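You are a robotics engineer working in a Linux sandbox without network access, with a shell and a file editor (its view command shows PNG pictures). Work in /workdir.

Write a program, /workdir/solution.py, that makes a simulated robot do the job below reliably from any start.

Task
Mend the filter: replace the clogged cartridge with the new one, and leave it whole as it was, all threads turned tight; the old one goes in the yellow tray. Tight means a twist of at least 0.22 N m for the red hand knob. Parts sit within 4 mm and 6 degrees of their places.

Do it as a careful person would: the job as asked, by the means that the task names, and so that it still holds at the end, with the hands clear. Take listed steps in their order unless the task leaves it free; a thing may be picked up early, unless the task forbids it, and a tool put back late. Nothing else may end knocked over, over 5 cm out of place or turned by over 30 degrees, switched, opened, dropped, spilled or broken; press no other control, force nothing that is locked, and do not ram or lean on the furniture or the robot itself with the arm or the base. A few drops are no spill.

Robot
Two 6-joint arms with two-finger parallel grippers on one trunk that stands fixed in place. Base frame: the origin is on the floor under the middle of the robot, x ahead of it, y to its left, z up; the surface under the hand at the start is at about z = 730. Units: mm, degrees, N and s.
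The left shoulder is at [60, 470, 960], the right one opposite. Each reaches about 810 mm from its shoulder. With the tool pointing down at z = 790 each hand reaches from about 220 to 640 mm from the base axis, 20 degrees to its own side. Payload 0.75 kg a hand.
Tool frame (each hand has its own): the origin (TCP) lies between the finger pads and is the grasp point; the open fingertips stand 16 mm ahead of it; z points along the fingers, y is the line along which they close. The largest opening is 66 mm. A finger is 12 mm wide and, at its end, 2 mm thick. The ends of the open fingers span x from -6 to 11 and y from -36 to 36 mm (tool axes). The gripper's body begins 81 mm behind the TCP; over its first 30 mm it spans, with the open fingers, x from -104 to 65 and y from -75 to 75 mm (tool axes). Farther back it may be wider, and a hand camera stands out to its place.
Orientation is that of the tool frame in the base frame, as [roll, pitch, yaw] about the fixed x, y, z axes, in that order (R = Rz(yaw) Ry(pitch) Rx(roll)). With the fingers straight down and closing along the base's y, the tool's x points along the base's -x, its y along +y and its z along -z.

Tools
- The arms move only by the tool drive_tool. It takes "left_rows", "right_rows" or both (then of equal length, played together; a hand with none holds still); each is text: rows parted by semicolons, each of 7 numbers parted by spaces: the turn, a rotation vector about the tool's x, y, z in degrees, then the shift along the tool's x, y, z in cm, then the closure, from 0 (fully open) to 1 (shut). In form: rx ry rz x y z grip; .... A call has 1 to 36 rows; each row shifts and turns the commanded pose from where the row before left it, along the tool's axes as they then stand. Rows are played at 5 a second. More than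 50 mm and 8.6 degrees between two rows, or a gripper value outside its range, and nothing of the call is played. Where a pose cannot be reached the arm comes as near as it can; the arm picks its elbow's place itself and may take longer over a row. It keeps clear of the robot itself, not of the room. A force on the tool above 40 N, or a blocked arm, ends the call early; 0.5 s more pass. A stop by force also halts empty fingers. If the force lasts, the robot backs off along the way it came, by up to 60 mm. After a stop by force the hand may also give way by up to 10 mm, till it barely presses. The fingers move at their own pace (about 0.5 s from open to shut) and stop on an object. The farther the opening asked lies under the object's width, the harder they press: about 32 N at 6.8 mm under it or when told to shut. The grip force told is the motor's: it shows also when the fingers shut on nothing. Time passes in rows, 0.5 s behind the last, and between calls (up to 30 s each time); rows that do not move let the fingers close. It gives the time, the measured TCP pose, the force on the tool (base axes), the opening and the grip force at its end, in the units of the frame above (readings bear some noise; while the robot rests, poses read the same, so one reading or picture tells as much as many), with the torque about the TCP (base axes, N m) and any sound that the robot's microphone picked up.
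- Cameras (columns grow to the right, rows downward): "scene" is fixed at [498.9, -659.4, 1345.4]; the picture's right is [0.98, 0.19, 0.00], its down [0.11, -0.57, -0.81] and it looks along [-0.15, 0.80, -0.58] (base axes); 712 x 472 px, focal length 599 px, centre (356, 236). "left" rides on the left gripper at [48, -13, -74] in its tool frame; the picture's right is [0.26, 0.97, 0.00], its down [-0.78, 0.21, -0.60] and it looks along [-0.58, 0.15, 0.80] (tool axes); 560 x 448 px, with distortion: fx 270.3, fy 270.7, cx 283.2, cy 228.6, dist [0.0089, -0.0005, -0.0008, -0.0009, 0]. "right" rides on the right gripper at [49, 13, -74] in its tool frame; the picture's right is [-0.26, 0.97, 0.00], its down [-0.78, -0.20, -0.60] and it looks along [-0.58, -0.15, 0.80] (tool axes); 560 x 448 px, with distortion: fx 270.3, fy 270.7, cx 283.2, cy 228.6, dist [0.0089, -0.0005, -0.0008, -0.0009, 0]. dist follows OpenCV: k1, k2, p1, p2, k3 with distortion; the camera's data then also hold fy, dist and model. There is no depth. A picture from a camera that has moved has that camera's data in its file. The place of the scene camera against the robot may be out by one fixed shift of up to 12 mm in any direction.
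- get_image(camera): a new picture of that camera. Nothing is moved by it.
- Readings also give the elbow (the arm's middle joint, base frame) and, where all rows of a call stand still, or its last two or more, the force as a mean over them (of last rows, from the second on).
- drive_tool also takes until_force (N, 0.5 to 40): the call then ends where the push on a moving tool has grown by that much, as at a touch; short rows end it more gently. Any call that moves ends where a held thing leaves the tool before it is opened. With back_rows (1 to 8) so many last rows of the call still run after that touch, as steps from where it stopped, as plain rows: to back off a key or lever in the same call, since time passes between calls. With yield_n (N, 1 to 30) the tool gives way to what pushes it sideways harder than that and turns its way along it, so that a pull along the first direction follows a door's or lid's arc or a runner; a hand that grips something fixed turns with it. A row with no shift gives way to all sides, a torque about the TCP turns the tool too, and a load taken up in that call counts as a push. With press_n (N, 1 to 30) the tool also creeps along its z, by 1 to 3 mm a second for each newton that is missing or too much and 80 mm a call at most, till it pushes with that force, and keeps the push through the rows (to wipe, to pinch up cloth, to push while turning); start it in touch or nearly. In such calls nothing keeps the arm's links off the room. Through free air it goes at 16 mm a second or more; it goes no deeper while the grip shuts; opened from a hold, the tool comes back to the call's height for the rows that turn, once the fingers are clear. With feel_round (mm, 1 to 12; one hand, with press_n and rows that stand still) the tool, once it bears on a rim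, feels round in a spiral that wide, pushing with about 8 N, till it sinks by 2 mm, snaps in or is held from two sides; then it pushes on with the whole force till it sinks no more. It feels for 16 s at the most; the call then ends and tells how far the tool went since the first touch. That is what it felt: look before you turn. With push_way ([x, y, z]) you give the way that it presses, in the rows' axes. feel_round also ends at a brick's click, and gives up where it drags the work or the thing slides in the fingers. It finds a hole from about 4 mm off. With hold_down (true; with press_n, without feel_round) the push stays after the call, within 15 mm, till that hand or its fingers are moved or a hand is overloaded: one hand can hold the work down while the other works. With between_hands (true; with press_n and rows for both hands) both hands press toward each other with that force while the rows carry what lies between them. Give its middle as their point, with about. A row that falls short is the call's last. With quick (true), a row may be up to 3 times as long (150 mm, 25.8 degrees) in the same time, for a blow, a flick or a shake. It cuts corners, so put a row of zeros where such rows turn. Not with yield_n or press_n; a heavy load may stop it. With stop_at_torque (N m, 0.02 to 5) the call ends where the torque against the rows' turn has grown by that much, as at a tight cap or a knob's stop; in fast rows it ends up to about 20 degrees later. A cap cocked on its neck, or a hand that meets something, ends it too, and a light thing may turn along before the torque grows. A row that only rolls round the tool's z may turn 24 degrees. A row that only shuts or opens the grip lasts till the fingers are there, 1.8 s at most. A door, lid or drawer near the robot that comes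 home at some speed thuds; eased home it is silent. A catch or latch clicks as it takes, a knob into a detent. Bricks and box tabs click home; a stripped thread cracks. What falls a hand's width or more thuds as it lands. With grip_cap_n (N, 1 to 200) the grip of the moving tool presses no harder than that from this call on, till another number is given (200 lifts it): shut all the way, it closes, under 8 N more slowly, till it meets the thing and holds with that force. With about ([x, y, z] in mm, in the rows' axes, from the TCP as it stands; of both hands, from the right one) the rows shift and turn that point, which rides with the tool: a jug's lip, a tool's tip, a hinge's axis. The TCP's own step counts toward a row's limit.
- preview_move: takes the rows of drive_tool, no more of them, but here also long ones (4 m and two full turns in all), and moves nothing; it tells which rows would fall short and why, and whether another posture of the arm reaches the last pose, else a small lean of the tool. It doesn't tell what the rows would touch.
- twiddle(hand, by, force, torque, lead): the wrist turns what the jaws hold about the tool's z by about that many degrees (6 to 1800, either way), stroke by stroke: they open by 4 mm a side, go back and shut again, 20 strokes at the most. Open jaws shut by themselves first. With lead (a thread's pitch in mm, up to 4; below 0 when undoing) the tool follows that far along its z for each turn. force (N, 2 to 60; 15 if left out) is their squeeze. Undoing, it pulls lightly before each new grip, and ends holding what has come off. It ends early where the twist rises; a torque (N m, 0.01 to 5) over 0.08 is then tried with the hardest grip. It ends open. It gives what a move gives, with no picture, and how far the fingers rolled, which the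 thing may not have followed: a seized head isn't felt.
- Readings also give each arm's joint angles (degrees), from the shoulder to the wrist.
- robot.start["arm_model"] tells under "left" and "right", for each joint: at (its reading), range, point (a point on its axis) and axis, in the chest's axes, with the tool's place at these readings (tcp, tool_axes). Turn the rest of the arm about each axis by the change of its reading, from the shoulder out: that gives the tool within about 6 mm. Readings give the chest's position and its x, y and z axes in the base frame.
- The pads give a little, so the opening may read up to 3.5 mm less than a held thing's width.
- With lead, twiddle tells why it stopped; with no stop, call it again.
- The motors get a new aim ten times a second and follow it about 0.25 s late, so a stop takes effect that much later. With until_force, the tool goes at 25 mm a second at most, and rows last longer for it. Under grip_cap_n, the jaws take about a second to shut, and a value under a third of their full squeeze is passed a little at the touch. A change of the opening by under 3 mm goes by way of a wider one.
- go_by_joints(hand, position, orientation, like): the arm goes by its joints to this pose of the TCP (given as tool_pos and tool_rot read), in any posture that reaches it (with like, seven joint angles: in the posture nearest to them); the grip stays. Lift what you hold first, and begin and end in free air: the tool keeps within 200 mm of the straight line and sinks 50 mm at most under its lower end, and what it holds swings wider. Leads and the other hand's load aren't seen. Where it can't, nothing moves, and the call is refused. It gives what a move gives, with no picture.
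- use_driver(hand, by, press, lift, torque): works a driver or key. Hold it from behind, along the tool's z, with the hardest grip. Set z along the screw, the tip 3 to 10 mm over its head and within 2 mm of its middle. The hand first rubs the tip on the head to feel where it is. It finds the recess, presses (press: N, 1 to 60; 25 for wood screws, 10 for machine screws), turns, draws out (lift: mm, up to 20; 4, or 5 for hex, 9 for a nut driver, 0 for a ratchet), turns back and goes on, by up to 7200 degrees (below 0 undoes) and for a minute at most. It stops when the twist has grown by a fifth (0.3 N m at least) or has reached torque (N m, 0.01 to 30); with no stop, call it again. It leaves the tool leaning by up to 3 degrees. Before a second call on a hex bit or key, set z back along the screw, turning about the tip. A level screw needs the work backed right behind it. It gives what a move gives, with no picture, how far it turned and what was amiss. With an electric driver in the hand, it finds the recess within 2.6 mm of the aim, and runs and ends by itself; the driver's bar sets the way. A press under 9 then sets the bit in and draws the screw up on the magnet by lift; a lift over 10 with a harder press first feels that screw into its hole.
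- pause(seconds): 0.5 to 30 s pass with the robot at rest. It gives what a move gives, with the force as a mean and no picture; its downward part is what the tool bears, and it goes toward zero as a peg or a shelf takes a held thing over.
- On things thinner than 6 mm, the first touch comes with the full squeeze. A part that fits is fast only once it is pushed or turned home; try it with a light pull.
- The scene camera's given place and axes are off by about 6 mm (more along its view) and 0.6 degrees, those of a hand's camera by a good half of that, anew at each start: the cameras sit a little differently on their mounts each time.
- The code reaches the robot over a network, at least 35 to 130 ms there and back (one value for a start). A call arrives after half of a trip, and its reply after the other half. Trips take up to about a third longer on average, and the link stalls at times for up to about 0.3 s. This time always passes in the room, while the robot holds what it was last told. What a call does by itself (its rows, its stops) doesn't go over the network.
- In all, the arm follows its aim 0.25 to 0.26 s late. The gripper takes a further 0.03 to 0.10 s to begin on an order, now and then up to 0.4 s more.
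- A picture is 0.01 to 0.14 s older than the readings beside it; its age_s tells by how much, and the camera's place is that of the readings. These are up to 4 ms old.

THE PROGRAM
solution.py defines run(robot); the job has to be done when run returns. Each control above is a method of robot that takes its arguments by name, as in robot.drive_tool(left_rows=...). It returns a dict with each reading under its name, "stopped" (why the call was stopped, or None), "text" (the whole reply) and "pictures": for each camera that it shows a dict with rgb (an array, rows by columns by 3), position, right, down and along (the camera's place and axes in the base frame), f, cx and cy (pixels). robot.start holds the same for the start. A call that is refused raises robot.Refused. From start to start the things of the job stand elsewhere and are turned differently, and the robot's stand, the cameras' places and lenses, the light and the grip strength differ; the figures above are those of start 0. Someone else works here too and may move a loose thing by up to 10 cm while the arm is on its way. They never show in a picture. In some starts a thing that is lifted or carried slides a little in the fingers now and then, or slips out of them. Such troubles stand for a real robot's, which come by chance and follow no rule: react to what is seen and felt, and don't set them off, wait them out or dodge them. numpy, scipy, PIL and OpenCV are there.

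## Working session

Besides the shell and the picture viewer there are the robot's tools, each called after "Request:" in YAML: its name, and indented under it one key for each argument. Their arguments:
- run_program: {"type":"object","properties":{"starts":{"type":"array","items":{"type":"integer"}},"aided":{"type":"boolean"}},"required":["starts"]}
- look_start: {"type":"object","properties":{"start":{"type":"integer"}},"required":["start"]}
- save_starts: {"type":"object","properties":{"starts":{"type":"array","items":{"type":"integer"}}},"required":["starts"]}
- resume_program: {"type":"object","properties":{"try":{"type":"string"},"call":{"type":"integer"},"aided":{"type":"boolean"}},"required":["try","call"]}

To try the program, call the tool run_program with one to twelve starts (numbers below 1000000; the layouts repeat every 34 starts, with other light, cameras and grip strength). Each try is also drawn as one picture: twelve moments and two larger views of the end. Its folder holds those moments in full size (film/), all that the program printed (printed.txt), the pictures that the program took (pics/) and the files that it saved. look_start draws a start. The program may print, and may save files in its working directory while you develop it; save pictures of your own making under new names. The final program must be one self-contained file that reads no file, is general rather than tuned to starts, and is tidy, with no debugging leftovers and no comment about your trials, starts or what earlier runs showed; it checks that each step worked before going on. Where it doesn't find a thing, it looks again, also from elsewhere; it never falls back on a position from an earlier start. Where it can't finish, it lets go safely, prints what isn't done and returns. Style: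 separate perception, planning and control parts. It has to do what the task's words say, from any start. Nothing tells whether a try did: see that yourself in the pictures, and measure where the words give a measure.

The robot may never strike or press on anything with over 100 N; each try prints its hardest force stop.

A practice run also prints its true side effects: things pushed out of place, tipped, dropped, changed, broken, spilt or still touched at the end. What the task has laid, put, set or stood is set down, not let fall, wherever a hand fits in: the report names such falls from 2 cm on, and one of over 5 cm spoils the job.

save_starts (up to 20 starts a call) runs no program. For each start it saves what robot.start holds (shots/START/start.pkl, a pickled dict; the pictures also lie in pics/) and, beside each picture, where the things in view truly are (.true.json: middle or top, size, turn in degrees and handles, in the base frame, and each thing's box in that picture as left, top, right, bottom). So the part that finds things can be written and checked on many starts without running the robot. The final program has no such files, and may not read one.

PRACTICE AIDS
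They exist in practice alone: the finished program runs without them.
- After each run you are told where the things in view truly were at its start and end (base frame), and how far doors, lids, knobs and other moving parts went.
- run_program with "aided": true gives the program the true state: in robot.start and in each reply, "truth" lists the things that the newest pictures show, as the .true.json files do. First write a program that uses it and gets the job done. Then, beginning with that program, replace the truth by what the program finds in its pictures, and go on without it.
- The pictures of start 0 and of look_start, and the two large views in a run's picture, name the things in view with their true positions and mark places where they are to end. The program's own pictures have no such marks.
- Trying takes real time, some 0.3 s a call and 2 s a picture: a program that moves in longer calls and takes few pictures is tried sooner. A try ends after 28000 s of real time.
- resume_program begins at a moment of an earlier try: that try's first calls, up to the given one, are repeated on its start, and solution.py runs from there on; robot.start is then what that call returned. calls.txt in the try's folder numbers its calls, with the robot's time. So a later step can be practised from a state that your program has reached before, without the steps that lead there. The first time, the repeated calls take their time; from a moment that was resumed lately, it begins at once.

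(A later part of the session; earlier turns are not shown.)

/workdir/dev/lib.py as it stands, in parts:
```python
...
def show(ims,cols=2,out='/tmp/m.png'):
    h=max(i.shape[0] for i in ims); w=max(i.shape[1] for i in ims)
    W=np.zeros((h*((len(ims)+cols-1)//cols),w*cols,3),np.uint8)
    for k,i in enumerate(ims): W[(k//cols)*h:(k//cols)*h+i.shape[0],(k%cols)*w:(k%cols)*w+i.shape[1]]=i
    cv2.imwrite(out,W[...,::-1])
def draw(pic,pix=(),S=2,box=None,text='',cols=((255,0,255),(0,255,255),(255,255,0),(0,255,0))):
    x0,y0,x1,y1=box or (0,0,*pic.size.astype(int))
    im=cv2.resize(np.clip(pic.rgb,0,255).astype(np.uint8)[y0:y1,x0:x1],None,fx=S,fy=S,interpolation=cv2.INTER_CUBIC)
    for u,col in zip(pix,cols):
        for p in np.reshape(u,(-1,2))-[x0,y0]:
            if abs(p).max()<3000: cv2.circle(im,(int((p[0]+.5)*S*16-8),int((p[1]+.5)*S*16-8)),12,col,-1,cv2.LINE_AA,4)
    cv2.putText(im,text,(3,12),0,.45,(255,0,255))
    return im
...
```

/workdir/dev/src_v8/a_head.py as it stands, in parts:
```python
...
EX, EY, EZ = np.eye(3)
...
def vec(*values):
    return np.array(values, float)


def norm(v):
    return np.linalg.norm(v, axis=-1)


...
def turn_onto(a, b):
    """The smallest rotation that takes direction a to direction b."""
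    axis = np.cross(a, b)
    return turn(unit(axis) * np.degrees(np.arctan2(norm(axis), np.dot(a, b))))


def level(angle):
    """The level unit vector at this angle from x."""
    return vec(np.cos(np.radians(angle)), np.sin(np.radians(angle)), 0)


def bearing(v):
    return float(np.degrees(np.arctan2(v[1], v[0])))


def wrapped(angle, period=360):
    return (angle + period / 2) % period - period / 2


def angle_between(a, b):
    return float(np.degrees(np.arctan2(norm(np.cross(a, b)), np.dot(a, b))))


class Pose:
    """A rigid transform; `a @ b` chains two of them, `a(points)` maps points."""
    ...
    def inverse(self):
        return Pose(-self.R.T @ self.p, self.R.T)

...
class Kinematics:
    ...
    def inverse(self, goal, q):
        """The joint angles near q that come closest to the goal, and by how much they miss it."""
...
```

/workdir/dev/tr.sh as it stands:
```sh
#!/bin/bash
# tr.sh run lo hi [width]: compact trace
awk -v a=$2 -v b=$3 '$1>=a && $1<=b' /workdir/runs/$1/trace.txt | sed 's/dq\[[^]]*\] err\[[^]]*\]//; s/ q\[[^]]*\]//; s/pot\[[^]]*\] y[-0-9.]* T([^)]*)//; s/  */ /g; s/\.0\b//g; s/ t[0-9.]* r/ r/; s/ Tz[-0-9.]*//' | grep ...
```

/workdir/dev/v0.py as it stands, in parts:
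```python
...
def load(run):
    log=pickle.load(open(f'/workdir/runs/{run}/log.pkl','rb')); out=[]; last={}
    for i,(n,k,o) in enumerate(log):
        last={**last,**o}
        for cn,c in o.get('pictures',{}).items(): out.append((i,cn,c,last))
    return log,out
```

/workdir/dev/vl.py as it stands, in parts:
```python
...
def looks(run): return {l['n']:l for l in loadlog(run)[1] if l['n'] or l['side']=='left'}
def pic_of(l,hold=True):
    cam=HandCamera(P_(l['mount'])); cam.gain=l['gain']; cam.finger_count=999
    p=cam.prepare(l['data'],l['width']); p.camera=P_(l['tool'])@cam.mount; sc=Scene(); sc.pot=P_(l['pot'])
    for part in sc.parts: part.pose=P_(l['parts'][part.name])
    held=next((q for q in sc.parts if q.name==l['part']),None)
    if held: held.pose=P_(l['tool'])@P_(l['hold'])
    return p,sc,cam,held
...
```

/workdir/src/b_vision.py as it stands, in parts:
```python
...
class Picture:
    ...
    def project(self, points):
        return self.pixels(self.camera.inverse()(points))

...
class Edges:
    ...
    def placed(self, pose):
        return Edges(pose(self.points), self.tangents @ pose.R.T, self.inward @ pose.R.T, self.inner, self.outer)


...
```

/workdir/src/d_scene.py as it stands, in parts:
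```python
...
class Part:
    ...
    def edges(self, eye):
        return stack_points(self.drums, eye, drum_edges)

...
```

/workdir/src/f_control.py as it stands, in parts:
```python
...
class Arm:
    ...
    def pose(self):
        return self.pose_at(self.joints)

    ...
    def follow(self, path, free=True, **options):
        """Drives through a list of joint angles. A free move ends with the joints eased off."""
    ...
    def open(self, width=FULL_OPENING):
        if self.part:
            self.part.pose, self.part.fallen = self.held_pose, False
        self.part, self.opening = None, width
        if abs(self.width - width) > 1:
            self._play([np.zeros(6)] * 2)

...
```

```bash
cd /workdir && cat dev/lib.py dev/rec.py dev/e8.py dev/e9.py; ls runs | tail -40; du -sh runs
```

```text
import glob,pickle,sys
for _f in sorted(glob.glob('/workdir/src/*.py')): exec(open(_f).read())
np.set_printoptions(precision=2, suppress=True, linewidth=220)
def loadlog(run): return pickle.load(open(sorted(glob.glob(f'/workdir/runs/{run}*/log.pkl'),key=len)[0],'rb'))
def rpose(o,h): return Pose(o[h+'_tool_pos'],Rotation.from_euler('xyz',o[h+'_tool_rot'],degrees=True).as_matrix())
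def show(ims,cols=2,out='/tmp/m.png'):
    h=max(i.shape[0] for i in ims); w=max(i.shape[1] for i in ims)
    W=np.zeros((h*((len(ims)+cols-1)//cols),w*cols,3),np.uint8)
    for k,i in enumerate(ims): W[(k//cols)*h:(k//cols)*h+i.shape[0],(k%cols)*w:(k%cols)*w+i.shape[1]]=i
    cv2.imwrite(out,W[...,::-1])
def draw(pic,pix=(),S=2,box=None,text='',cols=((255,0,255),(0,255,255),(255,255,0),(0,255,0))):
    x0,y0,x1,y1=box or (0,0,*pic.size.astype(int))
    im=cv2.resize(np.clip(pic.rgb,0,255).astype(np.uint8)[y0:y1,x0:x1],None,fx=S,fy=S,interpolation=cv2.INTER_CUBIC)
    for u,col in zip(pix,cols):
        for p in np.reshape(u,(-1,2))-[x0,y0]:
            if abs(p).max()<3000: cv2.circle(im,(int((p[0]+.5)*S*16-8),int((p[1]+.5)*S*16-8)),12,col,-1,cv2.LINE_AA,4)
    cv2.putText(im,text,(3,12),0,.45,(255,0,255))
    return im
def joints_trace(log,h,lo=0,hi=999):
    st=log[0][2]; K=Kinematics(st,h); c=rpose(st,h); qp=K.rest; up=K.rest; out=[]
    for i,(n,k,o) in enumerate(log):
        if n!='drive_tool' or h+'_rows' not in k: continue
        for r in k[h+'_rows'].split(';'):
            r=np.array(r.split(),float); c=c@Pose(r[3:6]*10,turn(r[:3]))
        q,_=K.inverse(rpose(o,h),np.array(o[h+'_joint angles'])[K.joints]); u,_=K.inverse(c,q)
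        pose,ax,pt=K._chain(q); tau=np.cross(ax,pose.p-pt)@np.array(o[h+'_force'])/1000+ax@np.array(o[h+'_torque'])
        if lo<=i<=hi: out.append((i,u-up,q-qp,u-q,tau,q))
        qp,up=q,u
    return out

# ---------------- development wrapper ----------------
import pickle, time, traceback, io
np.set_printoptions(precision=1, suppress=True, linewidth=220)
TRUE = {"old cartridge": "clogged cartridge", "new cartridge": "new cartridge", "hood": "filter hood", "knob": "red hand knob", "pot": "dust filter pot", "tray": "yellow tray"}
class Rec:
    def __init__(s, robot, first=0):
        s._r=robot; s.start=robot.start; s.Refused=robot.Refused; s.log=[('start',{},robot.start)]; s.truth={}; s.first=first; s.out=open('trace.txt','w'); s.looks=[]; s.P=None; s.last=robot.start
        s._t(robot.start)
    def _t(s,o):
        for t in o.get('truth',[]) or []:
            if 'centre' in t: s.truth[t['name']]=t
        if 'filter kit board' in s.truth: s.P=vec(*s.truth['filter kit board']['centre'][:2],0)+(10,0,0)
    def __getattr__(s,n):
        if n.startswith('__'): raise AttributeError(n)
        f=getattr(s._r,n)
        def g(**k):
            o=f(**k); s.log.append((n,k,o)); s._t(o)
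            if n!='get_image': s.last=o
            return o
        return g
    @property
    def n(s): return s.first+len(s.log)-1
    def say(s,*a): print(s.n,*a,file=s.out,flush=True)
    def tr(s,name):
        t=s.truth.get(TRUE.get(name))
        return f"T({' '.join('%d'%round(v) for v in vec(*t['centre'])-s.P)} y{t['yaw']:.0f} t{t['tilt']})" if t and s.P is not None else ''
    def save(s):
        slim=[(n,k,{a:({c:{x:y for x,y in d.items() if x!='rgb'} for c,d in b.items()} if a=='pictures' and b and n!='start' else b) for a,b in o.items()}) for n,k,o in s.log]
        pickle.dump((slim,s.looks),open('log.pkl','wb'))
REC=None
def plain(x):
    return {'p':x.p,'R':x.R} if isinstance(x,Pose) else x
def extra(o):
    return ' | '.join(l for l in o['text'].split('\n') if not l.startswith(('t:','left_','right_','chest','left joints allow','right joints allow')))
def wrap(cls,name,before=None,after=None):
    f=getattr(cls,name)
    def g(self,*a,**k):
        if before: before(self,*a,**k)
        try: r=f(self,*a,**k)
        except Trouble as e:
            if cls is Arm and name=='_play': after(self,None,*a,**k)
            raise
        if after: after(self,r,*a,**k)
        return r
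    setattr(cls,name,g)
def _after_play(a,r,steps,**k):
    p=a.pose; o=REC.last
    REC.say(f"{a.side[0]} t{o['t']:.1f} r{len(steps)} p{p.p} q{a.joints} F{a.force} Tz{a.torque@p.axis:.2f} w{a.width}", (f"held{a.held_pose.p}{np.degrees(a.held_pose.axis[:2])}" if a.part else f"tilt{np.degrees(p.axis[:2])}"), {x:y for x,y in k.items() if x!='grip_cap_n'} or '', extra(o))
wrap(Arm,'_play',after=_after_play)
def _after_look(a,pic,data=None):
    REC.looks.append(dict(n=REC.n,side=a.side,data=data or REC.log[-1][2]['pictures'][a.side],tool=plain(a.pose),read=plain(a.read),mount=plain(a.camera.mount),gain=a.camera.gain,width=a.width,part=a.part and a.part.name,hold=plain(a.hold),pot=plain(a.scene.pot),parts={p.name:plain(p.pose) for p in a.scene.parts},truth=dict(REC.truth),P=REC.P,located=pic.located))
    REC.say(f"  look {a.side[0]} {int(pic.located)} b{pic.board.count}/{pic.board.tried} pl{pic.plate.count}/{pic.plate.tried} dq{a.offsets} err{a.error} pot{a.scene.pot.p[:2]} y{bearing(a.scene.pot.R[:,0]):.1f} {REC.tr('pot')}",
            f"hold{a.hold(a.hold.inverse().p*EZ)} lean{np.degrees(np.arctan2(a.hold.axis[0],-a.hold.axis[2])):.1f},{np.degrees(a.hold.axis[1]):.1f} mid{a.held_pose(a.part.height/2*EZ)} {REC.tr(a.part.name)}" if a.part else '')
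wrap(Arm,'look',after=_after_look)
wrap(HandCamera,'measure_hold',after=lambda s,r,*a: r is None and REC.say('  hold not seen'))
wrap(Scene,'follow',after=lambda s,r,pic,part,*a,**k: REC.say(f"  follow {part.name} {r}", r and f"{part.middle} tilt{angle_between(part.pose.axis,EZ):.0f}", REC.tr(part.name)))
wrap(Scene,'find',after=lambda s,r,pic,part,*a,**k: None if REC.quiet else REC.say(f"  find {part.name} {r}", part.pose is not None and f"{part.middle} tilt{angle_between(part.pose.axis,EZ):.0f} y{bearing(part.pose.R[:,0]):.0f}", REC.tr(part.name)))
wrap(Scene,'follow',after=lambda s,r,*a,**k: setattr(REC,'quiet',r))
wrap(Scene,'sightings',after=lambda s,r,pic,part: REC.say(f'  sightings {part.name}',*[f'{part.middle_at(p).round()}t{angle_between(p.axis,EZ):.0f}' for p in r[:3]],REC.tr(part.name)))
wrap(Scene,'confirm',after=lambda s,r,a,b,part,g: REC.say(f'  confirm {part.name} {r}',r and f'{part.middle} tilt{angle_between(part.pose.axis,EZ):.0f}',REC.tr(part.name)))
0 and wrap(Scene,'find',after=lambda s,r,pic,part,*a,**k: REC.say(f"  find {part.name} {r}", part.pose is not None and f"{part.middle} tilt{angle_between(part.pose.axis,EZ):.0f} y{bearing(part.pose.R[:,0]):.0f}", REC.tr(part.name)))
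wrap(Scene,'find_stud',after=lambda s,r,pic: s.hood.fitted and REC.say(f'  stud {r.p} play {s.stud_play}'))
wrap(Scene,'find_pot',after=lambda s,r,pic: REC.say(f'  find_pot {r} {s.pot.p} y{bearing(s.pot.R[:,0]):.1f}',REC.tr('pot')))
wrap(Scene,'find_tray',after=lambda s,r,pic: REC.say(f"  tray {r} {s.tray.p} y{bearing(s.tray.R[:,0]):.0f}", REC.tr('tray')))
for _n in [n for n,f in vars(Job).items() if callable(f) and not n.startswith('_') and n not in ('view','locate','park','steps','use','to_shoulder','close_on','locate_hands','spare_places','release')]:
    wrap(Job,_n,before=lambda s,*a,_n=_n,**k: REC.say('==',_n,*[getattr(x,'name',getattr(x,'side',x.p if isinstance(x,Pose) else x if isinstance(x,(int,float)) else '')) for x in a]))
class _P(pickle.Pickler):
    def persistent_id(s,o):
        if o is REC: return 'robot'
        if isinstance(o,type) and globals().get(o.__name__) is o and o.__module__!='scipy.spatial.transform._rotation': return 'cls:'+o.__name__
class _U(pickle.Unpickler):
    def persistent_load(s,i): return REC if i=='robot' else globals()[i[4:]]
def checkpoint(job,tag):
    _P(open(f'ck_{REC.n}.pkl','wb')).dump(job); REC.say('checkpoint',tag)
def restore(robot,path):
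    global REC
    REC=Rec(robot,int(path.rsplit('_',1)[1][:-4])); job=_U(open(path,'rb')).load()
    fresh=Job(robot) if 0 else Scene()
    for a,b in zip(job.scene.parts,fresh.parts): a.drums,a.head,a.width=b.drums,b.head,b.width
    for k,v in vars(fresh).items(): vars(job.scene).setdefault(k,v)
    if REC.P is None: REC.P=job.arms[0].kit.p.round(-1)
    return job
def begin(robot):
    global REC
    REC=Rec(robot); return Job(REC)
def do_steps(job,first=0,last=99):
    for name,step in job.steps()[first:last]:
        step(); checkpoint(job,name)
# recovery test: the test rig lets go of the carried part now and then
HAZARD={'knob':1/70,'hood':1/80,'new cartridge':1/110,'old cartridge':1/110}
def run(robot):
    job=begin(robot); rng=np.random.default_rng(int(abs(robot.start['left_force'][0]*1000+robot.start['right_force'][1]*37+robot.start['left_tool_pos'][0]*10)))
    drive=robot.drive_tool; state=dict(left=3,last=0)
    class Rig:
        def __getattr__(s,n): return getattr(robot,n)
        def drive_tool(s,**k):
            key=[x for x in k if x.endswith('_rows')][0]; arm=job.arms[key=='right_rows']; rows=k[key].split('; '); part=arm.part
            if part and not part.fitted and state['left']>0 and REC.n>state['last']+25 and 'stop_at_torque' not in k:
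                high=max(arm.held_pose.p[2],(arm.pose_at(arm.aim)@arm.hold).p[2])>830
                if rng.random()<len(rows)*HAZARD[part.name]*(1 if high else 0.3):
                    i=int(rng.integers(0,max(1,min(len(rows)-2,28)))); state['left']-=1; state['last']=REC.n
                    REC.say('DROP',part.name,i,len(rows)); print(REC.n,'DROP',part.name)
                    rows+=['0 0 0 0 0 0 '+rows[-1].split()[-1]]*8; rows=rows[:36]
                    for j in range(i,i+4): rows[j]=' '.join(rows[j].split()[:6]+['%.3f'%max(0,1-(part.width+9)/66)])
                    k[key]='; '.join(rows)
            return drive(**k)
    REC._r=Rig()
    go(job)
def run(robot):
    for line in open('/workdir/dev/resume.txt'):
        path,first=line.split()[:2]
        job=restore(robot,'/workdir/runs/'+path)
        d=[norm(a.read.p-vec(*robot.start[a.side+'_tool_pos'])) for a in job.arms]; print(d)
        if min(d)<2.5 and max(d)<25: break
    else: print('no checkpoint fits'); return
    print(path); global JOB; JOB=job
    if 'r' in line.split()[2:]: attempt(REC,'recover',job.recover)
    go(job,int(first),int(line.split()[3]) if len(line.split())>3 else 99)
018_start205
018_start212
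018_start221
019_start36
019_start37
019_start39
019_start40
020_start36
020_start39
020_start40
020_start45
021_start35
021_start38
021_start41
021_start42
021_start43
021_start44
021_start61
021_start64
022_start43
023_start44
024_start43
025_start44
026_start44
027_start105
027_start106
027_start111
027_start114
027_start115
027_start123
027_start134
027_start136
028_start106
028_start136
028_start137
028_start144
028_start146
028_start152
028_start153
028_start163
5.5G	runs
```

```bash
cd /workdir && dev/tr.sh 028_start106 0 80 200
```

```text
0 == find_kit
0 look l 1 b115/170 pl45/46 
0 look r 1 b228/239 pl61/66 
0 tray True [ 0. 245. 742.] y0 T(0 245 757 y-90 t0)
0 == search new cartridge 
0 sightings new cartridge [ 185. -169. 753.]t90 [ 184. -168. 754.]t90 T(181 -170 756 y88 t90)
1 l r14 p[-125.3 472.7 1033. ] F[ 0.2 -0.9 -0.9] w65.9 tilt[ 1. -1.] 
2 r r15 p[ 87.6 -290.3 937.8] F[ 1.2 0.1 -0.4] w65.9 tilt[ 9.8 17.5] 
3 look r 1 b86/96 pl37/37 
3 sightings new cartridge [ 182. -169. 755.]t89 [ 182. -169. 755.]t88 [ 182. -169. 755.]t89 T(181 -170 756 y88 t90)
3 confirm new cartridge True [ 182.5 -168.8 758.1] tilt91 T(181 -170 756 y88 t90)
3 == stand_up_new
3 == pass_on new cartridge right
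3 == pick right new cartridge 
4 r r22 p[ 153.7 -167. 814.9] F[-3.3 -1.5 0.5] w65.9 tilt[ 8.5 -0.1] 
5 look r 1 b74/97 pl31/35 
5 follow new cartridge True [ 183.9 -171.3 763.7] tilt87 T(181 -170 756 y88 t90)
6 r r10 p[ 155.9 -168. 762.7] F[2.8 1.9 0.2] w65.9 tilt[13.5 -1.2] 
7 look r 0 b18/23 pl5/7 
7 follow new cartridge True [ 183.3 -172.6 765.1] tilt86 T(181 -170 756 y88 t90)
8 r r4 p[ 153.6 -169.7 759.4] F[ 0. -0.2 -1.3] w65.9 tilt[13.4 -1.3] 
9 r r4 p[ 153.9 -169.4 760.1] F[ 2.5 1.2 -1.2] w65.9 tilt[13.5 -1.6] 
10 r r4 p[ 153.6 -169.3 762.4] F[ 2.8 0.5 -1.8] w65.9 tilt[13.4 -1.6] 
11 r r3 p[ 153.3 -168.6 762.4] F[3. 1.5 0.1] w52.2 tilt[13.4 -1.4] 
11 == lift_off right
12 r r8 p[ 153.6 -168.5 789.7] F[ 4.4 3.3 -2.3] w52.2 held[ 141.4 -167.2 789.6][56.8 -6.2] 
12 == put right [ 42.5 -160. 768.5]
13 r r29 p[ 32.3 -161.1 816.6] F[-1.6 -1.6 -1.5] w52.2 held[ 44.5 -161.1 817.4][-57.3 -0. ] 
14 look r 1 b28/28 pl16/16 hold[ 0.5 1. -2. ] lean102.7,-3.3 mid[ -1.6 -160.9 817.1] T(6 -162 809 y-89 t94)
14 == set_down right [ 42.5 -160. 768.5]
15 r r11 p[ 35.4 -158.7 773.8] F[-9.9 -6.1 17.8] w51.5 held[ 43.7 -157.6 776. ][-57.3 -0.1] 
16 r r5 p[ 35.9 -158.4 773.8] F[-9.8 -6. 14.4] w51.5 held[ 44.2 -157.4 776. ][-57.3 0.1] 
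17 r r2 p[ 35.9 -158.3 773.9] F[-0.7 -0.9 0.4] w65.6 tilt[-12. 1.4] 
18 r r8 p[ 36.8 -157.7 832.1] F[ 4.2 3.1 -0.5] w65.6 tilt[-11.9 1.5] 
19 look r 1 b61/61 pl21/21 
19 follow new cartridge True [ 7.8 -157.8 764.8] tilt94 T(8 -157 768 y-91 t90)
19 == pass_on new cartridge right
19 == pick right new cartridge 
20 r r32 p[ -23.3 -155.6 829.1] F[ 0.2 2.1 -1.8] w65.6 tilt[40.1 0.6] 
21 look r 1 b100/100 pl16/16 
21 follow new cartridge True [ 8.6 -157.2 767. ] tilt88 T(8 -157 768 y-91 t90)
22 r r10 p[ -25.2 -157.6 773.5] F[-0.3 0. -0.8] w65.6 tilt[34.8 -0.7] 
23 look r 0 b3/3 pl16/18 
23 follow new cartridge True [ 7.1 -159. 769.6] tilt85 T(8 -157 768 y-91 t90)
24 r r4 p[ -24.4 -158.6 779.3] F[-0.7 -1. 0. ] w65.6 tilt[33.4 -0.3] 
25 r r3 p[ -23.9 -158.2 779.4] F[0.2 0.1 1.4] w51.5 tilt[33.4 -0.2] 
25 == lift_off right
26 r r8 p[ -23.3 -157.1 811. ] F[ 0.3 0.3 -0.2] w41.6 tilt[33.5 -0.1] stopped in row 8 (right hand): the held thing left the tool; the commanded pose is now the measured one
26 !!! stand up the new cartridge: the new cartridge slipped out of the fingers
26 == recover
27 r r1 p[ -24.4 -157.5 810.5] F[-0.5 -0.7 -0.2] w41.6 tilt[33.2 -0.2] 
28 r r2 p[ -23.6 -157.2 810.9] F[ 1. 0.2 -1.2] w65.6 tilt[33.5 -0.1] 
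29 r r7 p[ -24.1 -158.5 851.8] F[-0.3 1.5 -2. ] w65.6 tilt[33.4 0.1] 
30 look r 1 b102/102 pl21/21 
30 find_pot False [ -0.4 0.2 742. ] y0.1 T(0 0 813 y-90 t0)
30 follow new cartridge False False T(2 -155 769 y-91 t90)
30 find new cartridge False [ 7.7 -157.5 801.3] tilt85 y-20 T(2 -155 769 y-91 t90)
30 == search new cartridge 
30 sightings new cartridge [ 2. -155. 767.]t88 [ 2. -155. 767.]t88 [ 2. -155. 767.]t92 T(2 -155 769 y-91 t90)
31 r r22 p[ -94.3 -278.5 950.1] F[-0.2 0.3 -0.4] w65.6 tilt[ 9.9 17.1] 
32 look r 1 b174/185 pl65/65 
32 sightings new cartridge [ 3. -154. 767.]t89 [ 3. -154. 767.]t89 [ 3. -153. 767.]t91 T(2 -155 769 y-91 t90)
32 confirm new cartridge True [ 3.1 -153.4 766.6] tilt89 T(2 -155 769 y-91 t90)
32 == stand_up_new
32 == pass_on new cartridge right
32 == pick right new cartridge 
33 r r23 p[ -26.6 -153.2 821.3] F[ 1.5 -1.6 -0.6] w65.6 tilt[35.8 -0.3] 
34 look r 1 b72/72 pl22/22 
34 follow new cartridge True [ 1.6 -155.7 770.5] tilt84 T(2 -155 769 y-91 t90)
35 r r10 p[ -28.5 -155.4 771.4] F[ 0.3 0.8 -1.4] w65.6 tilt[32.3 -0.4] 
36 look r 1 b19/19 pl15/18 
36 follow new cartridge True [ 0.2 -162. 777.8] tilt81 T(2 -155 769 y-91 t90)
37 r r4 p[ -27.2 -160.2 783.2] F[ 0.3 0.4 -0.2] w65.6 tilt[29.7 -0.8] 
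38 r r3 p[ -27.1 -160.4 783.1] F[ 0.6 1.8 -0.8] w51.8 tilt[29.7 -0.9] 
38 == lift_off right
39 r r8 p[ -27.4 -159.8 812.4] F[ 0.8 -0.4 -2.2] w51.8 held[ 41.9 -161.5 800.4][-56.6 1.4] 
39 == put right [ -40. -130. 742.]
40 r r29 p[ -84. -138.4 851.4] F[-0.4 -0.8 -0.3] w41.6 tilt[-3. 32.7] stopped in row 22 (right hand): the held thing left the tool; the commanded pose is now the measured one
40 !!! stand up the new cartridge: the new cartridge slipped out of the fingers
40 == recover
41 r r1 p[ -85. -137.7 851.3] F[-2.1 -1. -2.5] w41.6 tilt[-3.1 32.4] 
42 r r2 p[ -85. -136.8 851.7] F[ 0.3 0. -0.6] w65.6 tilt[-3.2 32.5] 
43 r r7 p[ -89.3 -136.1 895.1] F[-0.1 0.8 -0.4] w65.6 tilt[-2.8 32.4] 
44 look r 1 b153/184 pl63/65 
44 find_pot True [ 0.1 -0.2 742. ] y0 T(0 0 813 y-90 t0)
44 follow new cartridge False False T(-87 -131 769 y-135 t90)
44 find new cartridge False [ -79.4 -143.9 824.5] tilt17 y103 T(-87 -131 769 y-135 t90)
44 == search new cartridge 
44 sightings new cartridge [ -90. -125. 759.]t87 [ -88. -136. 771.]t85 [ -90. -123. 758.]t87 T(-87 -131 769 y-135 t90)
45 r r12 p[-185.6 -245.6 945.5] F[-0.4 -0.3 -0.8] w65.6 tilt[10.4 17.5] 
46 look r 1 b216/272 pl68/68 
46 sightings new cartridge T(-87 -131 769 y-135 t90)
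46 confirm new cartridge False False T(-87 -131 769 y-135 t90)
47 r r4 p[-175.9 -265.5 924.1] F[0.2 1.9 0.7] w65.6 tilt[ 9.2 16.8] 
48 look r 1 b213/263 pl62/67 
48 sightings new cartridge [ -84. -128. 764.]t92 [ -85. -129. 765.]t87 [ -84. -127. 763.]t93 T(-87 -131 769 y-135 t90)
49 r r10 p[-107.3 -210.7 986. ] F[ 1.1 -0.6 -0.6] w65.6 tilt[-0.4 -0.6] 
50 look r 1 b236/303 pl66/66 
50 sightings new cartridge [ -87. -126. 757.]t90 [ -87. -126. 758.]t90 [ -87. -126. 757.]t90 T(-87 -131 769 y-135 t90)
50 confirm new cartridge True [ -86.9 -128.3 761.7] tilt93 T(-87 -131 769 y-135 t90)
50 == stand_up_new
50 == pass_on new cartridge right
50 == pick right new cartridge 
51 r r12 p[-103.8 -110.7 816.1] F[-0.9 -3. -0.6] w65.6 tilt[ 14.6 -16.6] 
52 look r 1 b87/98 pl18/20 
52 follow new cartridge True [ -87.4 -130.9 766.2] tilt92 T(-87 -131 769 y-135 t90)
53 r r4 p[-107.1 -111.5 813.1] F[-1.1 -1.9 -1. ] w65.6 tilt[ 15. -16.2] 
54 r r10 p[-108. -111.9 764.4] F[-1.6 -3.6 -0.7] w65.6 tilt[ 14.9 -16.3] 
55 look r 1 b43/62 pl8/8 
55 follow new cartridge True [ -86. -133.4 771.9] tilt88 T(-87 -131 769 y-135 t90)
56 r r4 p[-105.9 -111.6 771.2] F[-1.1 0.3 -1.6] w65.6 tilt[ 12. -13.4] 
57 r r3 p[-106.1 -111.5 771.2] F[-0.3 0.3 0.6] w51.5 tilt[ 12. -13.4] 
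57 == lift_off right
58 r r8 p[-105.8 -111.7 799.3] F[-0.9 -0.7 -2. ] w51.5 held[ -56.9 -164.9 799. ][-38.8 42.1] 
58 == put right [ -90. -120. 742.]
59 r r25 p[-123.4 -127.1 851.6] F[-0.9 -3.5 -1. ] w41.6 tilt[ 3.3 -13.5] stopped in row 8 (right hand): the held thing left the tool; the commanded pose is now the measured one
59 !!! stand up the new cartridge: the new cartridge slipped out of the fingers
59 == recover
60 r r1 p[-123.4 -125.5 851.6] F[ 0.8 0.6 -2. ] w41.6 tilt[ 3.2 -13. ] 
61 r r2 p[-123.8 -124.7 851.6] F[-0.2 0.1 -1.8] w65.6 tilt[ 3.2 -12.8] 
62 r r7 p[-120.7 -119.4 892.8] F[ 0.1 0.7 -2.4] w65.6 tilt[ 3.2 -11.8] 
63 look r 1 b137/145 pl32/36 
63 find_pot True [ -0.7 0.6 742. ] y0.2 T(0 0 813 y-90 t0)
63 follow new cartridge False False T(-205 -193 756 y27 t91)
63 find new cartridge False [-104.1 -149.6 849.3] tilt83 y174 T(-205 -193 756 y27 t91)
63 == search new cartridge 
63 sightings new cartridge [-204. -189. 762.]t89 T(-205 -193 756 y27 t91)
64 r r16 p[-299.3 -308.3 942.9] F[ 0.3 -0.9 -1.5] w65.6 tilt[10.6 18.9] 
65 look r 1 b176/324 pl68/68 
65 sightings new cartridge T(-205 -193 756 y27 t91)
65 confirm new cartridge False False T(-205 -193 756 y27 t91)
66 r r9 p[-200.7 -270.6 921.7] F[ 1.4 0.7 -1.3] w65.6 tilt[ 8.6 16.8] 
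67 look r 1 b220/282 pl68/68 
67 sightings new cartridge [-205. -192. 754.]t87 [-205. -192. 754.]t87 [-205. -192. 754.]t87 T(-205 -193 756 y27 t91)
68 r r11 p[-286.5 -215.9 979. ] F[ 0.3 0.8 -1.3] w65.6 tilt[ 0.8 -0.3] 
69 look r 1 b150/223 pl67/69 
69 sightings new cartridge [-210. -194. 755.]t92 T(-205 -193 756 y27 t91)
69 confirm new cartridge False False T(-205 -193 756 y27 t91)
70 r r10 p[-304.1 -316.7 938.5] F[ 0.1 -1.2 1.7] w65.6 tilt[10.6 17.9] 
71 look r 1 b172/325 pl68/68 
71 sightings new cartridge T(-205 -193 756 y27 t91)
71 confirm new cartridge False False T(-205 -193 756 y27 t91)
72 r r9 p[-226.9 -277.6 921. ] F[-0.8 0.2 -1.7] w65.6 tilt[16.7 9.4] 
73 look r 1 b160/171 pl37/37 
73 sightings new cartridge [-203. -192. 752.]t93 [-203. -192. 752.]t93 [-203. -193. 752.]t87 T(-205 -193 756 y27 t91)
74 r r10 p[-287.6 -169.2 975.5] F[-0.7 0.1 -0.1] w65.6 tilt[ 0.4 -0.5] 
75 look r 1 b143/201 pl28/36 
75 sightings new cartridge T(-205 -193 756 y27 t91)
75 confirm new cartridge False False T(-205 -193 756 y27 t91)
76 r r10 p[-222.2 -116.6 924.1] F[ 0.5 0.5 -0.4] w65.6 tilt[17.1 9.4] 
77 look r 1 b176/211 pl61/68 
77 sightings new cartridge [-203. -195. 752.]t88 [-203. -195. 752.]t88 [-203. -195. 752.]t92 T(-205 -193 756 y27 t91)
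78 r r12 p[-297.9 -314.6 933.2] F[0.9 2.6 0.3] w65.6 tilt[10.1 18.2] 
79 look r 1 b178/324 pl67/68 
79 sightings new cartridge T(-205 -193 756 y27 t91)
79 confirm new cartridge False False T(-205 -193 756 y27 t91)
80 r r14 p[-102.8 -121.8 1066.2] F[-0.8 -0.2 -1.6] w65.6 tilt[ 9. 16.7] 
```

```bash
cd /workdir && cat > dev/ly.py <<'EOF'
"""collect follow() calls on parts that are not upright, with truth"""
import sys,re,os; __name__='x'
exec(open('/workdir/dev/vl.py').read())
TRUE = {"old cartridge": "clogged cartridge", "new cartridge": "new cartridge", "hood": "filter hood", "knob": "red hand knob"}
out=[]
for d in sorted(glob.glob('/workdir/runs/0*')):
    r=os.path.basename(d)
    if int(r[:3])<13 or not os.path.exists(d+'/log.pkl') or not os.path.exists(d+'/trace.txt'): continue
    want=[]
    for line in open(d+'/trace.txt'):
        m=re.match(r'(\d+)\s+follow (.*?) True .*T\(.* t(\d+)\)',line)
        if m and int(m[3])>20: want.append((int(m[1]),m[2]))
    if not want: continue
    try: L=looks(r)
    except Exception as e: print(r,e); continue
    for n,name in want:
        if n in L and 'mount' in L[n]: out.append((r,n,name,L[n]))
    print(r,len(want),flush=True)
pickle.dump(out,open('/tmp/lying.pkl','wb'))
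t=out[0][3]['truth']; print(t['new cartridge'])
EOF
python3 dev/ly.py 2>&1 | tail -50
```

```text
015_start1 6
015_start10 5
015_start8 5
016_start17 2
016_start42 5
019_start36 55
019_start37 4
021_start35 5
021_start38 7
021_start41 4
021_start42 4
021_start43 149
021_start44 8
021_start61 2
024_start43 8
025_start44 5
026_start44 6
027_start105 2
027_start106 5
028_start106 9
028_start137 6
028_start144 10
028_start146 5
028_start152 11
028_start153 13
028_start163 16
{'name': 'new cartridge', 'centre': [643.0, -184.0, 756.0], 'size': [54.0, 54.0, 85.0], 'yaw': 89.0, 'tilt': 90, 'foot_top_z': [723.0, 789.0]}
```

```bash
cd /workdir && cat > dev/ly2.py <<'EOF'
import sys,re,os; __name__='x'
exec(open('/workdir/dev/vl.py').read())
TRUE = {"old cartridge": "clogged cartridge", "new cartridge": "new cartridge", "hood": "filter hood", "knob": "red hand knob"}
D=pickle.load(open('/tmp/lying.pkl','rb')); seen={}
rows={}
for r,n,name,l in D:
    seen[r,name]=seen.get((r,name),0)+1
    if seen[r,name]>12: continue
    if len(sys.argv)>1 and name not in sys.argv[1]: continue
    p,sc,cam,held=pic_of(l); part=next(q for q in sc.parts if q.name==name)
    if held is part: continue
    t=l['truth'].get(TRUE[name]); 
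    if not t or part.pose is None: continue
    T=vec(*t['centre'])-l['P']; before=part.middle; tb=angle_between(part.pose.axis,EZ)
    ok=sc.follow(p,part)
    e=part.middle-T; tilt=angle_between(part.pose.axis,EZ); dh=wrapped(bearing(part.pose.axis)-t['yaw']+90,180)
    print(r,n,name[:4],int(ok),'d%3d'%norm(p.camera.p-T),'prior',(before-T).round(),round(tb),'now',e.round(),'tilt',round(tilt),t['tilt'],'dh',round(dh),'z',T[2])
    rows.setdefault(name,[]).append([ok,*e,min(abs(tilt-t['tilt']),abs(180-tilt-t['tilt'])),dh])
for k,v in rows.items():
    v=np.array(v,float); print(k,len(v),'ok',v[:,0].mean(),'rms',np.sqrt((v[:,1:]**2).mean(0)),'max',abs(v[:,1:]).max(0))
EOF
python3 dev/ly2.py "new cartridge,old cartridge" > /tmp/ly_old.txt; cat /tmp/ly_old.txt | cut -c1-130
```

```text
015_start1 3 new  1 d141 prior [ 2. -1. -0.] 90 now [-3. -6.  3.] tilt 87 90 dh -5 z 756.0
015_start1 5 new  1 d114 prior [-3. -6. -2.] 87 now [-8. -3.  4.] tilt 86 90 dh -4 z 756.0
015_start1 16 new  1 d136 prior [-4.  2. -0.] 90 now [-2. -4. -2.] tilt 91 90 dh 1 z 769.0
015_start1 18 new  1 d147 prior [-2. -4. -2.] 91 now [-1. -1. -1.] tilt 90 90 dh -1 z 769.0
015_start1 28 new  1 d147 prior [ 0. -0. -1.] 90 now [-0. -0. -1.] tilt 89 90 dh -1 z 768.0
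015_start1 30 new  1 d 95 prior [-0. -0. -1.] 89 now [ 0. -0.  4.] tilt 85 90 dh 0 z 768.0
015_start10 3 new  1 d145 prior [ 1. -0. -0.] 91 now [-1. -1.  2.] tilt 88 90 dh 0 z 756.0
015_start10 5 new  1 d 88 prior [-1. -1. -1.] 88 now [-2. -0.  3.] tilt 87 90 dh 0 z 756.0
015_start10 16 new  1 d126 prior [ 2. -3.  1.] 89 now [ 1. -1. -2.] tilt 91 90 dh 0 z 768.0
015_start10 19 new  1 d143 prior [ 1. -1. -2.] 91 now [-1. -0. -1.] tilt 90 90 dh 0 z 768.0
015_start10 21 new  1 d 84 prior [-1. -0. -1.] 90 now [-1. -0.  1.] tilt 90 90 dh 0 z 768.0
015_start8 3 new  1 d157 prior [ 2.  1. -0.] 91 now [2. 0. 1.] tilt 90 90 dh 0 z 756.0
015_start8 5 new  1 d 94 prior [ 2.  0. -1.] 90 now [4. 1. 3.] tilt 93 90 dh 1 z 756.0
015_start8 14 new  1 d146 prior [-0. -0.  1.] 90 now [ 0. -0. -1.] tilt 89 90 dh 0 z 768.0
015_start8 17 new  1 d152 prior [ 0. -0. -1.] 89 now [-0.  0. -1.] tilt 91 90 dh 0 z 768.0
015_start8 19 new  1 d 99 prior [-0.  0. -1.] 91 now [-0.  0. -0.] tilt 90 90 dh 0 z 768.0
016_start17 110 new  1 d151 prior [ 1. -1. -1.] 92 now [ 0. -0.  1.] tilt 89 90 dh 0 z 757.0
016_start17 112 new  1 d 98 prior [ 0. -0. -1.] 89 now [-0.  0.  1.] tilt 89 90 dh 0 z 757.0
016_start42 3 new  1 d158 prior [ 2. -0. -1.] 91 now [2. 0. 1.] tilt 90 90 dh 0 z 756.0
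016_start42 5 new  1 d 97 prior [ 2.  0. -2.] 90 now [4. 2. 2.] tilt 92 90 dh 0 z 756.0
016_start42 14 new  1 d146 prior [ 0. -2. -0.] 90 now [ 0. -0. -1.] tilt 89 90 dh 0 z 769.0
016_start42 17 new  1 d157 prior [ 0. -0. -1.] 89 now [-1. -0. -1.] tilt 91 90 dh -1 z 769.0
016_start42 19 new  1 d100 prior [-1. -0. -2.] 91 now [0. 1. 5.] tilt 86 90 dh 0 z 769.0
019_start36 163 old  1 d556 prior [ 44. 129. -17.] 78 now [ 42. 124. -15.] tilt 77 41 dh 55 z 791.0
019_start36 201 old  1 d556 prior [ 42. 124. -15.] 78 now [ 40. 119. -13.] tilt 77 41 dh 56 z 791.0
019_start36 277 old  1 d555 prior [ 46. 133. -17.] 79 now [ 43. 127. -16.] tilt 78 41 dh 55 z 791.0
019_start36 315 old  1 d555 prior [ 43. 127. -16.] 78 now [ 41. 122. -14.] tilt 77 41 dh 55 z 791.0
019_start36 353 old  0 d555 prior [ 41. 122. -14.] 78 now [ 41. 122. -14.] tilt 78 41 dh 55 z 791.0
019_start36 394 old  0 d571 prior [ 44. 131. -17.] 78 now [ 44. 131. -17.] tilt 78 41 dh 54 z 791.0
021_start35 5 new  1 d153 prior [ 2.  2. -1.] 91 now [-0.  2.  1.] tilt 90 90 dh 2 z 756.0
021_start35 7 new  1 d126 prior [-0.  2.  0.] 90 now [-2.  1.  2.] tilt 89 90 dh 2 z 756.0
021_start35 19 new  1 d157 prior [-1. -0. -0.] 90 now [-0. -0.  0.] tilt 91 90 dh 0 z 769.0
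021_start35 21 new  1 d157 prior [-0. -0.  0.] 91 now [-1.  0. -1.] tilt 90 90 dh 0 z 769.0
021_start35 23 new  1 d 99 prior [-1.  0. -1.] 90 now [-0.  2.  5.] tilt 86 90 dh 1 z 769.0
021_start38 5 new  1 d135 prior [ 2.  1. -1.] 91 now [0. 0. 2.] tilt 91 90 dh 0 z 756.0
021_start38 7 new  1 d 80 prior [ 0.  0. -2.] 91 now [ 0. -0.  2.] tilt 92 90 dh 0 z 756.0
021_start38 21 new  1 d130 prior [ 2. -0. -2.] 92 now [ 1. -1.  1.] tilt 90 90 dh -1 z 756.0
021_start38 23 new  1 d 77 prior [ 1. -1. -0.] 90 now [-0. -1.  2.] tilt 91 90 dh -1 z 756.0
021_start38 32 new  1 d133 prior [ 1. -0. -1.] 91 now [-3. -1.  4.] tilt 89 90 dh 2 z 769.0
021_start38 35 new  1 d159 prior [-3. -1.  5.] 89 now [ 1. -0. -1.] tilt 87 90 dh 0 z 769.0
021_start38 37 new  1 d 96 prior [ 1. -0. -1.] 87 now [2. 0. 1.] tilt 88 90 dh 0 z 769.0
021_start41 11 new  1 d157 prior [ 2. -0. -2.] 91 now [ 0. -1.  2.] tilt 89 90 dh 0 z 756.0
021_start41 13 new  1 d 90 prior [ 0. -1. -1.] 89 now [-0. -0.  1.] tilt 89 90 dh 1 z 756.0
021_start41 27 new  1 d148 prior [-2. -3. -1.] 90 now [ 0. -0. -1.] tilt 89 90 dh 0 z 769.0
021_start41 30 new  1 d157 prior [ 0. -0. -1.] 89 now [ 0. -0. -1.] tilt 90 90 dh 0 z 769.0
021_start42 5 new  1 d147 prior [ 2.  0. -0.] 91 now [-0. -1.  1.] tilt 90 90 dh 0 z 756.0
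021_start42 7 new  1 d 90 prior [-0. -1. -4.] 90 now [ 4. -2.  4.] tilt 89 90 dh -3 z 756.0
021_start42 19 new  1 d151 prior [-4.  3.  0.] 90 now [-0. -0. -1.] tilt 90 90 dh 0 z 768.0
021_start42 22 new  1 d159 prior [-0. -0. -1.] 90 now [ 0. -0. -1.] tilt 91 90 dh 0 z 768.0
021_start44 5 new  1 d144 prior [ 1.  1. -0.] 91 now [-3. -1.  2.] tilt 88 90 dh 0 z 756.0
021_start44 7 new  1 d 88 prior [-3. -1. -5.] 88 now [-3. -0.  5.] tilt 85 90 dh -2 z 756.0
021_start44 21 new  1 d145 prior [-6.  2. -1.] 90 now [-1.  0. -1.] tilt 90 90 dh 0 z 769.0
021_start44 24 new  1 d153 prior [-1.  0. -1.] 90 now [-0.  0. -1.] tilt 91 90 dh 0 z 769.0
021_start44 26 new  1 d 98 prior [-0.  0. -1.] 91 now [-2. -1.  7.] tilt 86 90 dh 1 z 769.0
021_start44 140 old  1 d343 prior [ 2.  1. -0.] 91 now [-2.  1.  1.] tilt 92 90 dh 2 z 757.0
021_start44 143 old  1 d372 prior [ 3.  1. -3.] 92 now [-2.  1.  1.] tilt 92 90 dh 2 z 757.0
021_start44 146 old  1 d406 prior [ 4.  1. -3.] 92 now [-2.  1.  2.] tilt 93 90 dh 2 z 757.0
021_start61 15 new  1 d148 prior [-3.  1.  1.] 90 now [-4.  3.  1.] tilt 90 90 dh 0 z 756.0
021_start61 17 new  1 d 94 prior [-4.  3. -0.] 90 now [-2.  3.  6.] tilt 84 90 dh 1 z 756.0
025_start44 140 old  1 d342 prior [ 2.  1. -0.] 91 now [-2.  5.  2.] tilt 93 90 dh 2 z 757.0
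025_start44 143 old  1 d373 prior [ 4.  5. -3.] 93 now [-2.  4.  2.] tilt 93 90 dh 2 z 757.0
025_start44 146 old  1 d408 prior [ 4.  4. -4.] 93 now [-2.  4.  2.] tilt 93 90 dh 2 z 757.0
025_start44 149 old  1 d441 prior [ 4.  4. -5.] 93 now [-2.  4.  2.] tilt 93 90 dh 2 z 757.0
025_start44 152 old  1 d479 prior [ 4.  4. -5.] 93 now [-2.  2.  2.] tilt 93 90 dh 2 z 757.0
026_start44 140 old  1 d342 prior [ 2.  1. -0.] 91 now [-2.  5.  2.] tilt 93 90 dh 3 z 757.0
026_start44 143 old  1 d156 prior [-2.  5.  2.] 93 now [-2. -1.  2.] tilt 92 90 dh 2 z 757.0
026_start44 146 old  1 d100 prior [-2. -1.  2.] 92 now [-3.  0.  3.] tilt 94 90 dh 4 z 757.0
026_start44 157 old  1 d155 prior [-0. -1.  0.] 90 now [1. 1. 2.] tilt 92 90 dh -1 z 756.0
026_start44 159 old  1 d146 prior [1. 1. 2.] 92 now [ 0. -1.  2.] tilt 89 90 dh 0 z 756.0
026_start44 161 old  1 d 93 prior [ 0. -1.  2.] 89 now [-0. -1.  2.] tilt 89 90 dh 0 z 756.0
027_start105 152 new  1 d166 prior [-2. -0. -2.] 31 now [-1.  0. -0.] tilt 32 32 dh -10 z 912.0
027_start105 154 new  1 d113 prior [-1.  0. -0.] 32 now [-1.  0. -0.] tilt 32 32 dh -10 z 912.0
027_start106 5 new  1 d129 prior [2. 1. 2.] 91 now [ 4. -1.  7.] tilt 87 90 dh 0 z 756.0
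027_start106 7 new  1 d 82 prior [ 4. -1.  7.] 87 now [ 5. -1.  7.] tilt 88 90 dh 3 z 756.0
027_start106 17 new  1 d141 prior [-5.  2.  0.] 90 now [ 1.  0. -3.] tilt 92 90 dh 0 z 768.0
027_start106 19 new  1 d142 prior [ 1.  0. -3.] 91 now [-0. -0. -1.] tilt 90 90 dh 0 z 768.0
027_start106 21 new  1 d 87 prior [ 0. -0. -1.] 90 now [-1. -1.  4.] tilt 86 90 dh 0 z 768.0
028_start106 5 new  1 d129 prior [2. 1. 2.] 91 now [ 3. -1.  7.] tilt 86 90 dh -3 z 756.0
028_start106 7 new  1 d 82 prior [ 3. -1.  8.] 87 now [ 2. -3.  9.] tilt 86 90 dh -5 z 756.0
028_start106 19 new  1 d139 prior [-6. -0.  0.] 91 now [-1. -1. -3.] tilt 94 90 dh 1 z 768.0
028_start106 21 new  1 d146 prior [-0. -1. -3.] 94 now [ 1. -0. -1.] tilt 88 90 dh 0 z 768.0
028_start106 23 new  1 d 94 prior [ 1. -0. -1.] 88 now [-1. -2.  2.] tilt 85 90 dh 1 z 768.0
028_start106 34 new  1 d136 prior [ 1.  2. -2.] 89 now [ 3. -0. -4.] tilt 91 90 dh 0 z 769.0
028_start106 36 new  1 d 88 prior [-0. -1.  2.] 84 now [-2. -7.  9.] tilt 81 90 dh -1 z 769.0
028_start106 52 new  1 d126 prior [ 0.  3. -7.] 93 now [-0.  0. -3.] tilt 92 90 dh -1 z 769.0
028_start106 55 new  1 d 76 prior [-0.  0. -3.] 92 now [ 1. -2.  3.] tilt 88 90 dh -3 z 769.0
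028_start137 5 new  1 d151 prior [2. 1. 2.] 91 now [-1.  2.  2.] tilt 91 90 dh 1 z 756.0
028_start137 7 new  1 d122 prior [-1.  2.  2.] 91 now [-1.  1.  1.] tilt 90 90 dh 1 z 756.0
028_start137 16 new  1 d150 prior [-1. -3. -0.] 89 now [-0. -1.  0.] tilt 91 90 dh 1 z 769.0
028_start137 18 new  1 d154 prior [ 0. -1.  0.] 91 now [-1. -0. -1.] tilt 91 90 dh 0 z 769.0
028_start137 21 new  1 d100 prior [-1. -0. -1.] 91 now [0. 1. 5.] tilt 87 90 dh 1 z 769.0
028_start144 5 new  1 d135 prior [2. 1. 2.] 91 now [-1. -1.  3.] tilt 93 90 dh 0 z 756.0
028_start144 7 new  1 d 83 prior [-1. -1.  3.] 93 now [ 2. -3.  6.] tilt 87 90 dh -4 z 756.0
028_start144 21 new  1 d137 prior [-4.  4. -1.] 90 now [-1.  0. -1.] tilt 91 90 dh 0 z 769.0
028_start144 24 new  1 d142 prior [-1.  0. -1.] 91 now [-0.  0. -1.] tilt 91 90 dh -1 z 769.0
028_start144 127 old  1 d175 prior [-0.  0. -1.] 43 now [-0.  0. -1.] tilt 45 134 dh 40 z 791.0
028_start144 130 old  1 d118 prior [-0.  0. -1.] 45 now [ 0.  0. -0.] tilt 46 134 dh 40 z 791.0
028_start144 139 old  1 d164 prior [-0.  1.  0.] 0 now [-1.  0. -1.] tilt 0 180 dh -32 z 784.0
028_start144 141 old  1 d161 prior [-1.  0. -1.] 0 now [-1.  0. -1.] tilt 0 180 dh 6 z 784.0
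028_start144 143 old  1 d119 prior [-1.  0. -1.] 0 now [-1.  0. -0.] tilt 0 180 dh 45 z 784.0
028_start144 151 old  1 d166 prior [-0. -0.  0.] 0 now [-1. -0.  0.] tilt 0 180 dh 33 z 788.0
028_start146 5 new  1 d144 prior [1. 2. 2.] 91 now [-2.  0.  2.] tilt 88 90 dh 0 z 756.0
028_start146 7 new  1 d 89 prior [-2.  0.  2.] 88 now [-1.  1.  3.] tilt 88 90 dh -1 z 756.0
028_start146 19 new  1 d142 prior [-2.  5. -1.] 90 now [-0. -0. -1.] tilt 90 90 dh 0 z 769.0
028_start146 22 new  1 d153 prior [-0. -0. -1.] 90 now [ 0. -0. -1.] tilt 91 90 dh 0 z 769.0
028_start146 24 new  1 d 95 prior [ 0. -0. -1.] 91 now [ 2. -1. -0.] tilt 90 90 dh 0 z 769.0
028_start153 162 new  1 d168 prior [-1. -1. -1.] 1 now [-1. -0.  1.] tilt 0 180 dh 31 z 784.0
028_start153 164 new  1 d126 prior [-1. -0.  1.] 0 now [-1. -0.  1.] tilt 0 180 dh -64 z 784.0
028_start153 182 new  1 d165 prior [-1.  0.  1.] 1 now [-1. -0.  1.] tilt 0 180 dh 25 z 804.0
028_start163 7 new  1 d153 prior [2. 2. 2.] 88 now [-1.  1.  1.] tilt 89 90 dh 0 z 756.0
028_start163 10 new  1 d 98 prior [-1.  1.  1.] 89 now [1. 3. 8.] tilt 85 90 dh 0 z 756.0
new cartridge 85 ok 1.0 rms [1.84 1.57 3.19 2.4  8.44] max [ 7.77  7.08  9.13  8.94 64.42]
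old cartridge 26 ok 0.9230769230769231 rms [20.17 59.79  7.34 17.65 31.44] max [ 44.29 130.72  16.76  37.38  56.33]
```

```bash
cd /workdir && cat > dev/ly3.py <<'EOF'
import sys,re,os; __name__='x'
exec(open('/workdir/dev/vl.py').read())
TRUE = {"old cartridge": "clogged cartridge", "new cartridge": "new cartridge", "hood": "filter hood", "knob": "red hand knob"}
D={(r,n):(name,l) for r,n,name,l in pickle.load(open('/tmp/lying.pkl','rb'))}; ims=[]
for a in sys.argv[1:]:
    r,n=a.split(':'); name,l=D[r,int(n)]
    p,sc,cam,held=pic_of(l); part=next(q for q in sc.parts if q.name==name); t=l['truth'][TRUE[name]]; T=vec(*t['centre'])-l['P']
    ax=level(t['yaw']-90); R=turn_onto(EZ,ax); tp=Pose(T-ax*42.5,R)
    sc.follow(p,part); eye=p.camera.p
    pts=[p.project(part.edges(q.inverse()(eye)).placed(q).points) for q in (part.pose,tp)]
    im=draw(p,pts,S=1.5,text=a); ims.append(im)
show(ims,2)
EOF
python3 dev/ly3.py 028_start106:36 028_start106:5 021_start44:26 028_start163:10
```

```text
(no output)
```

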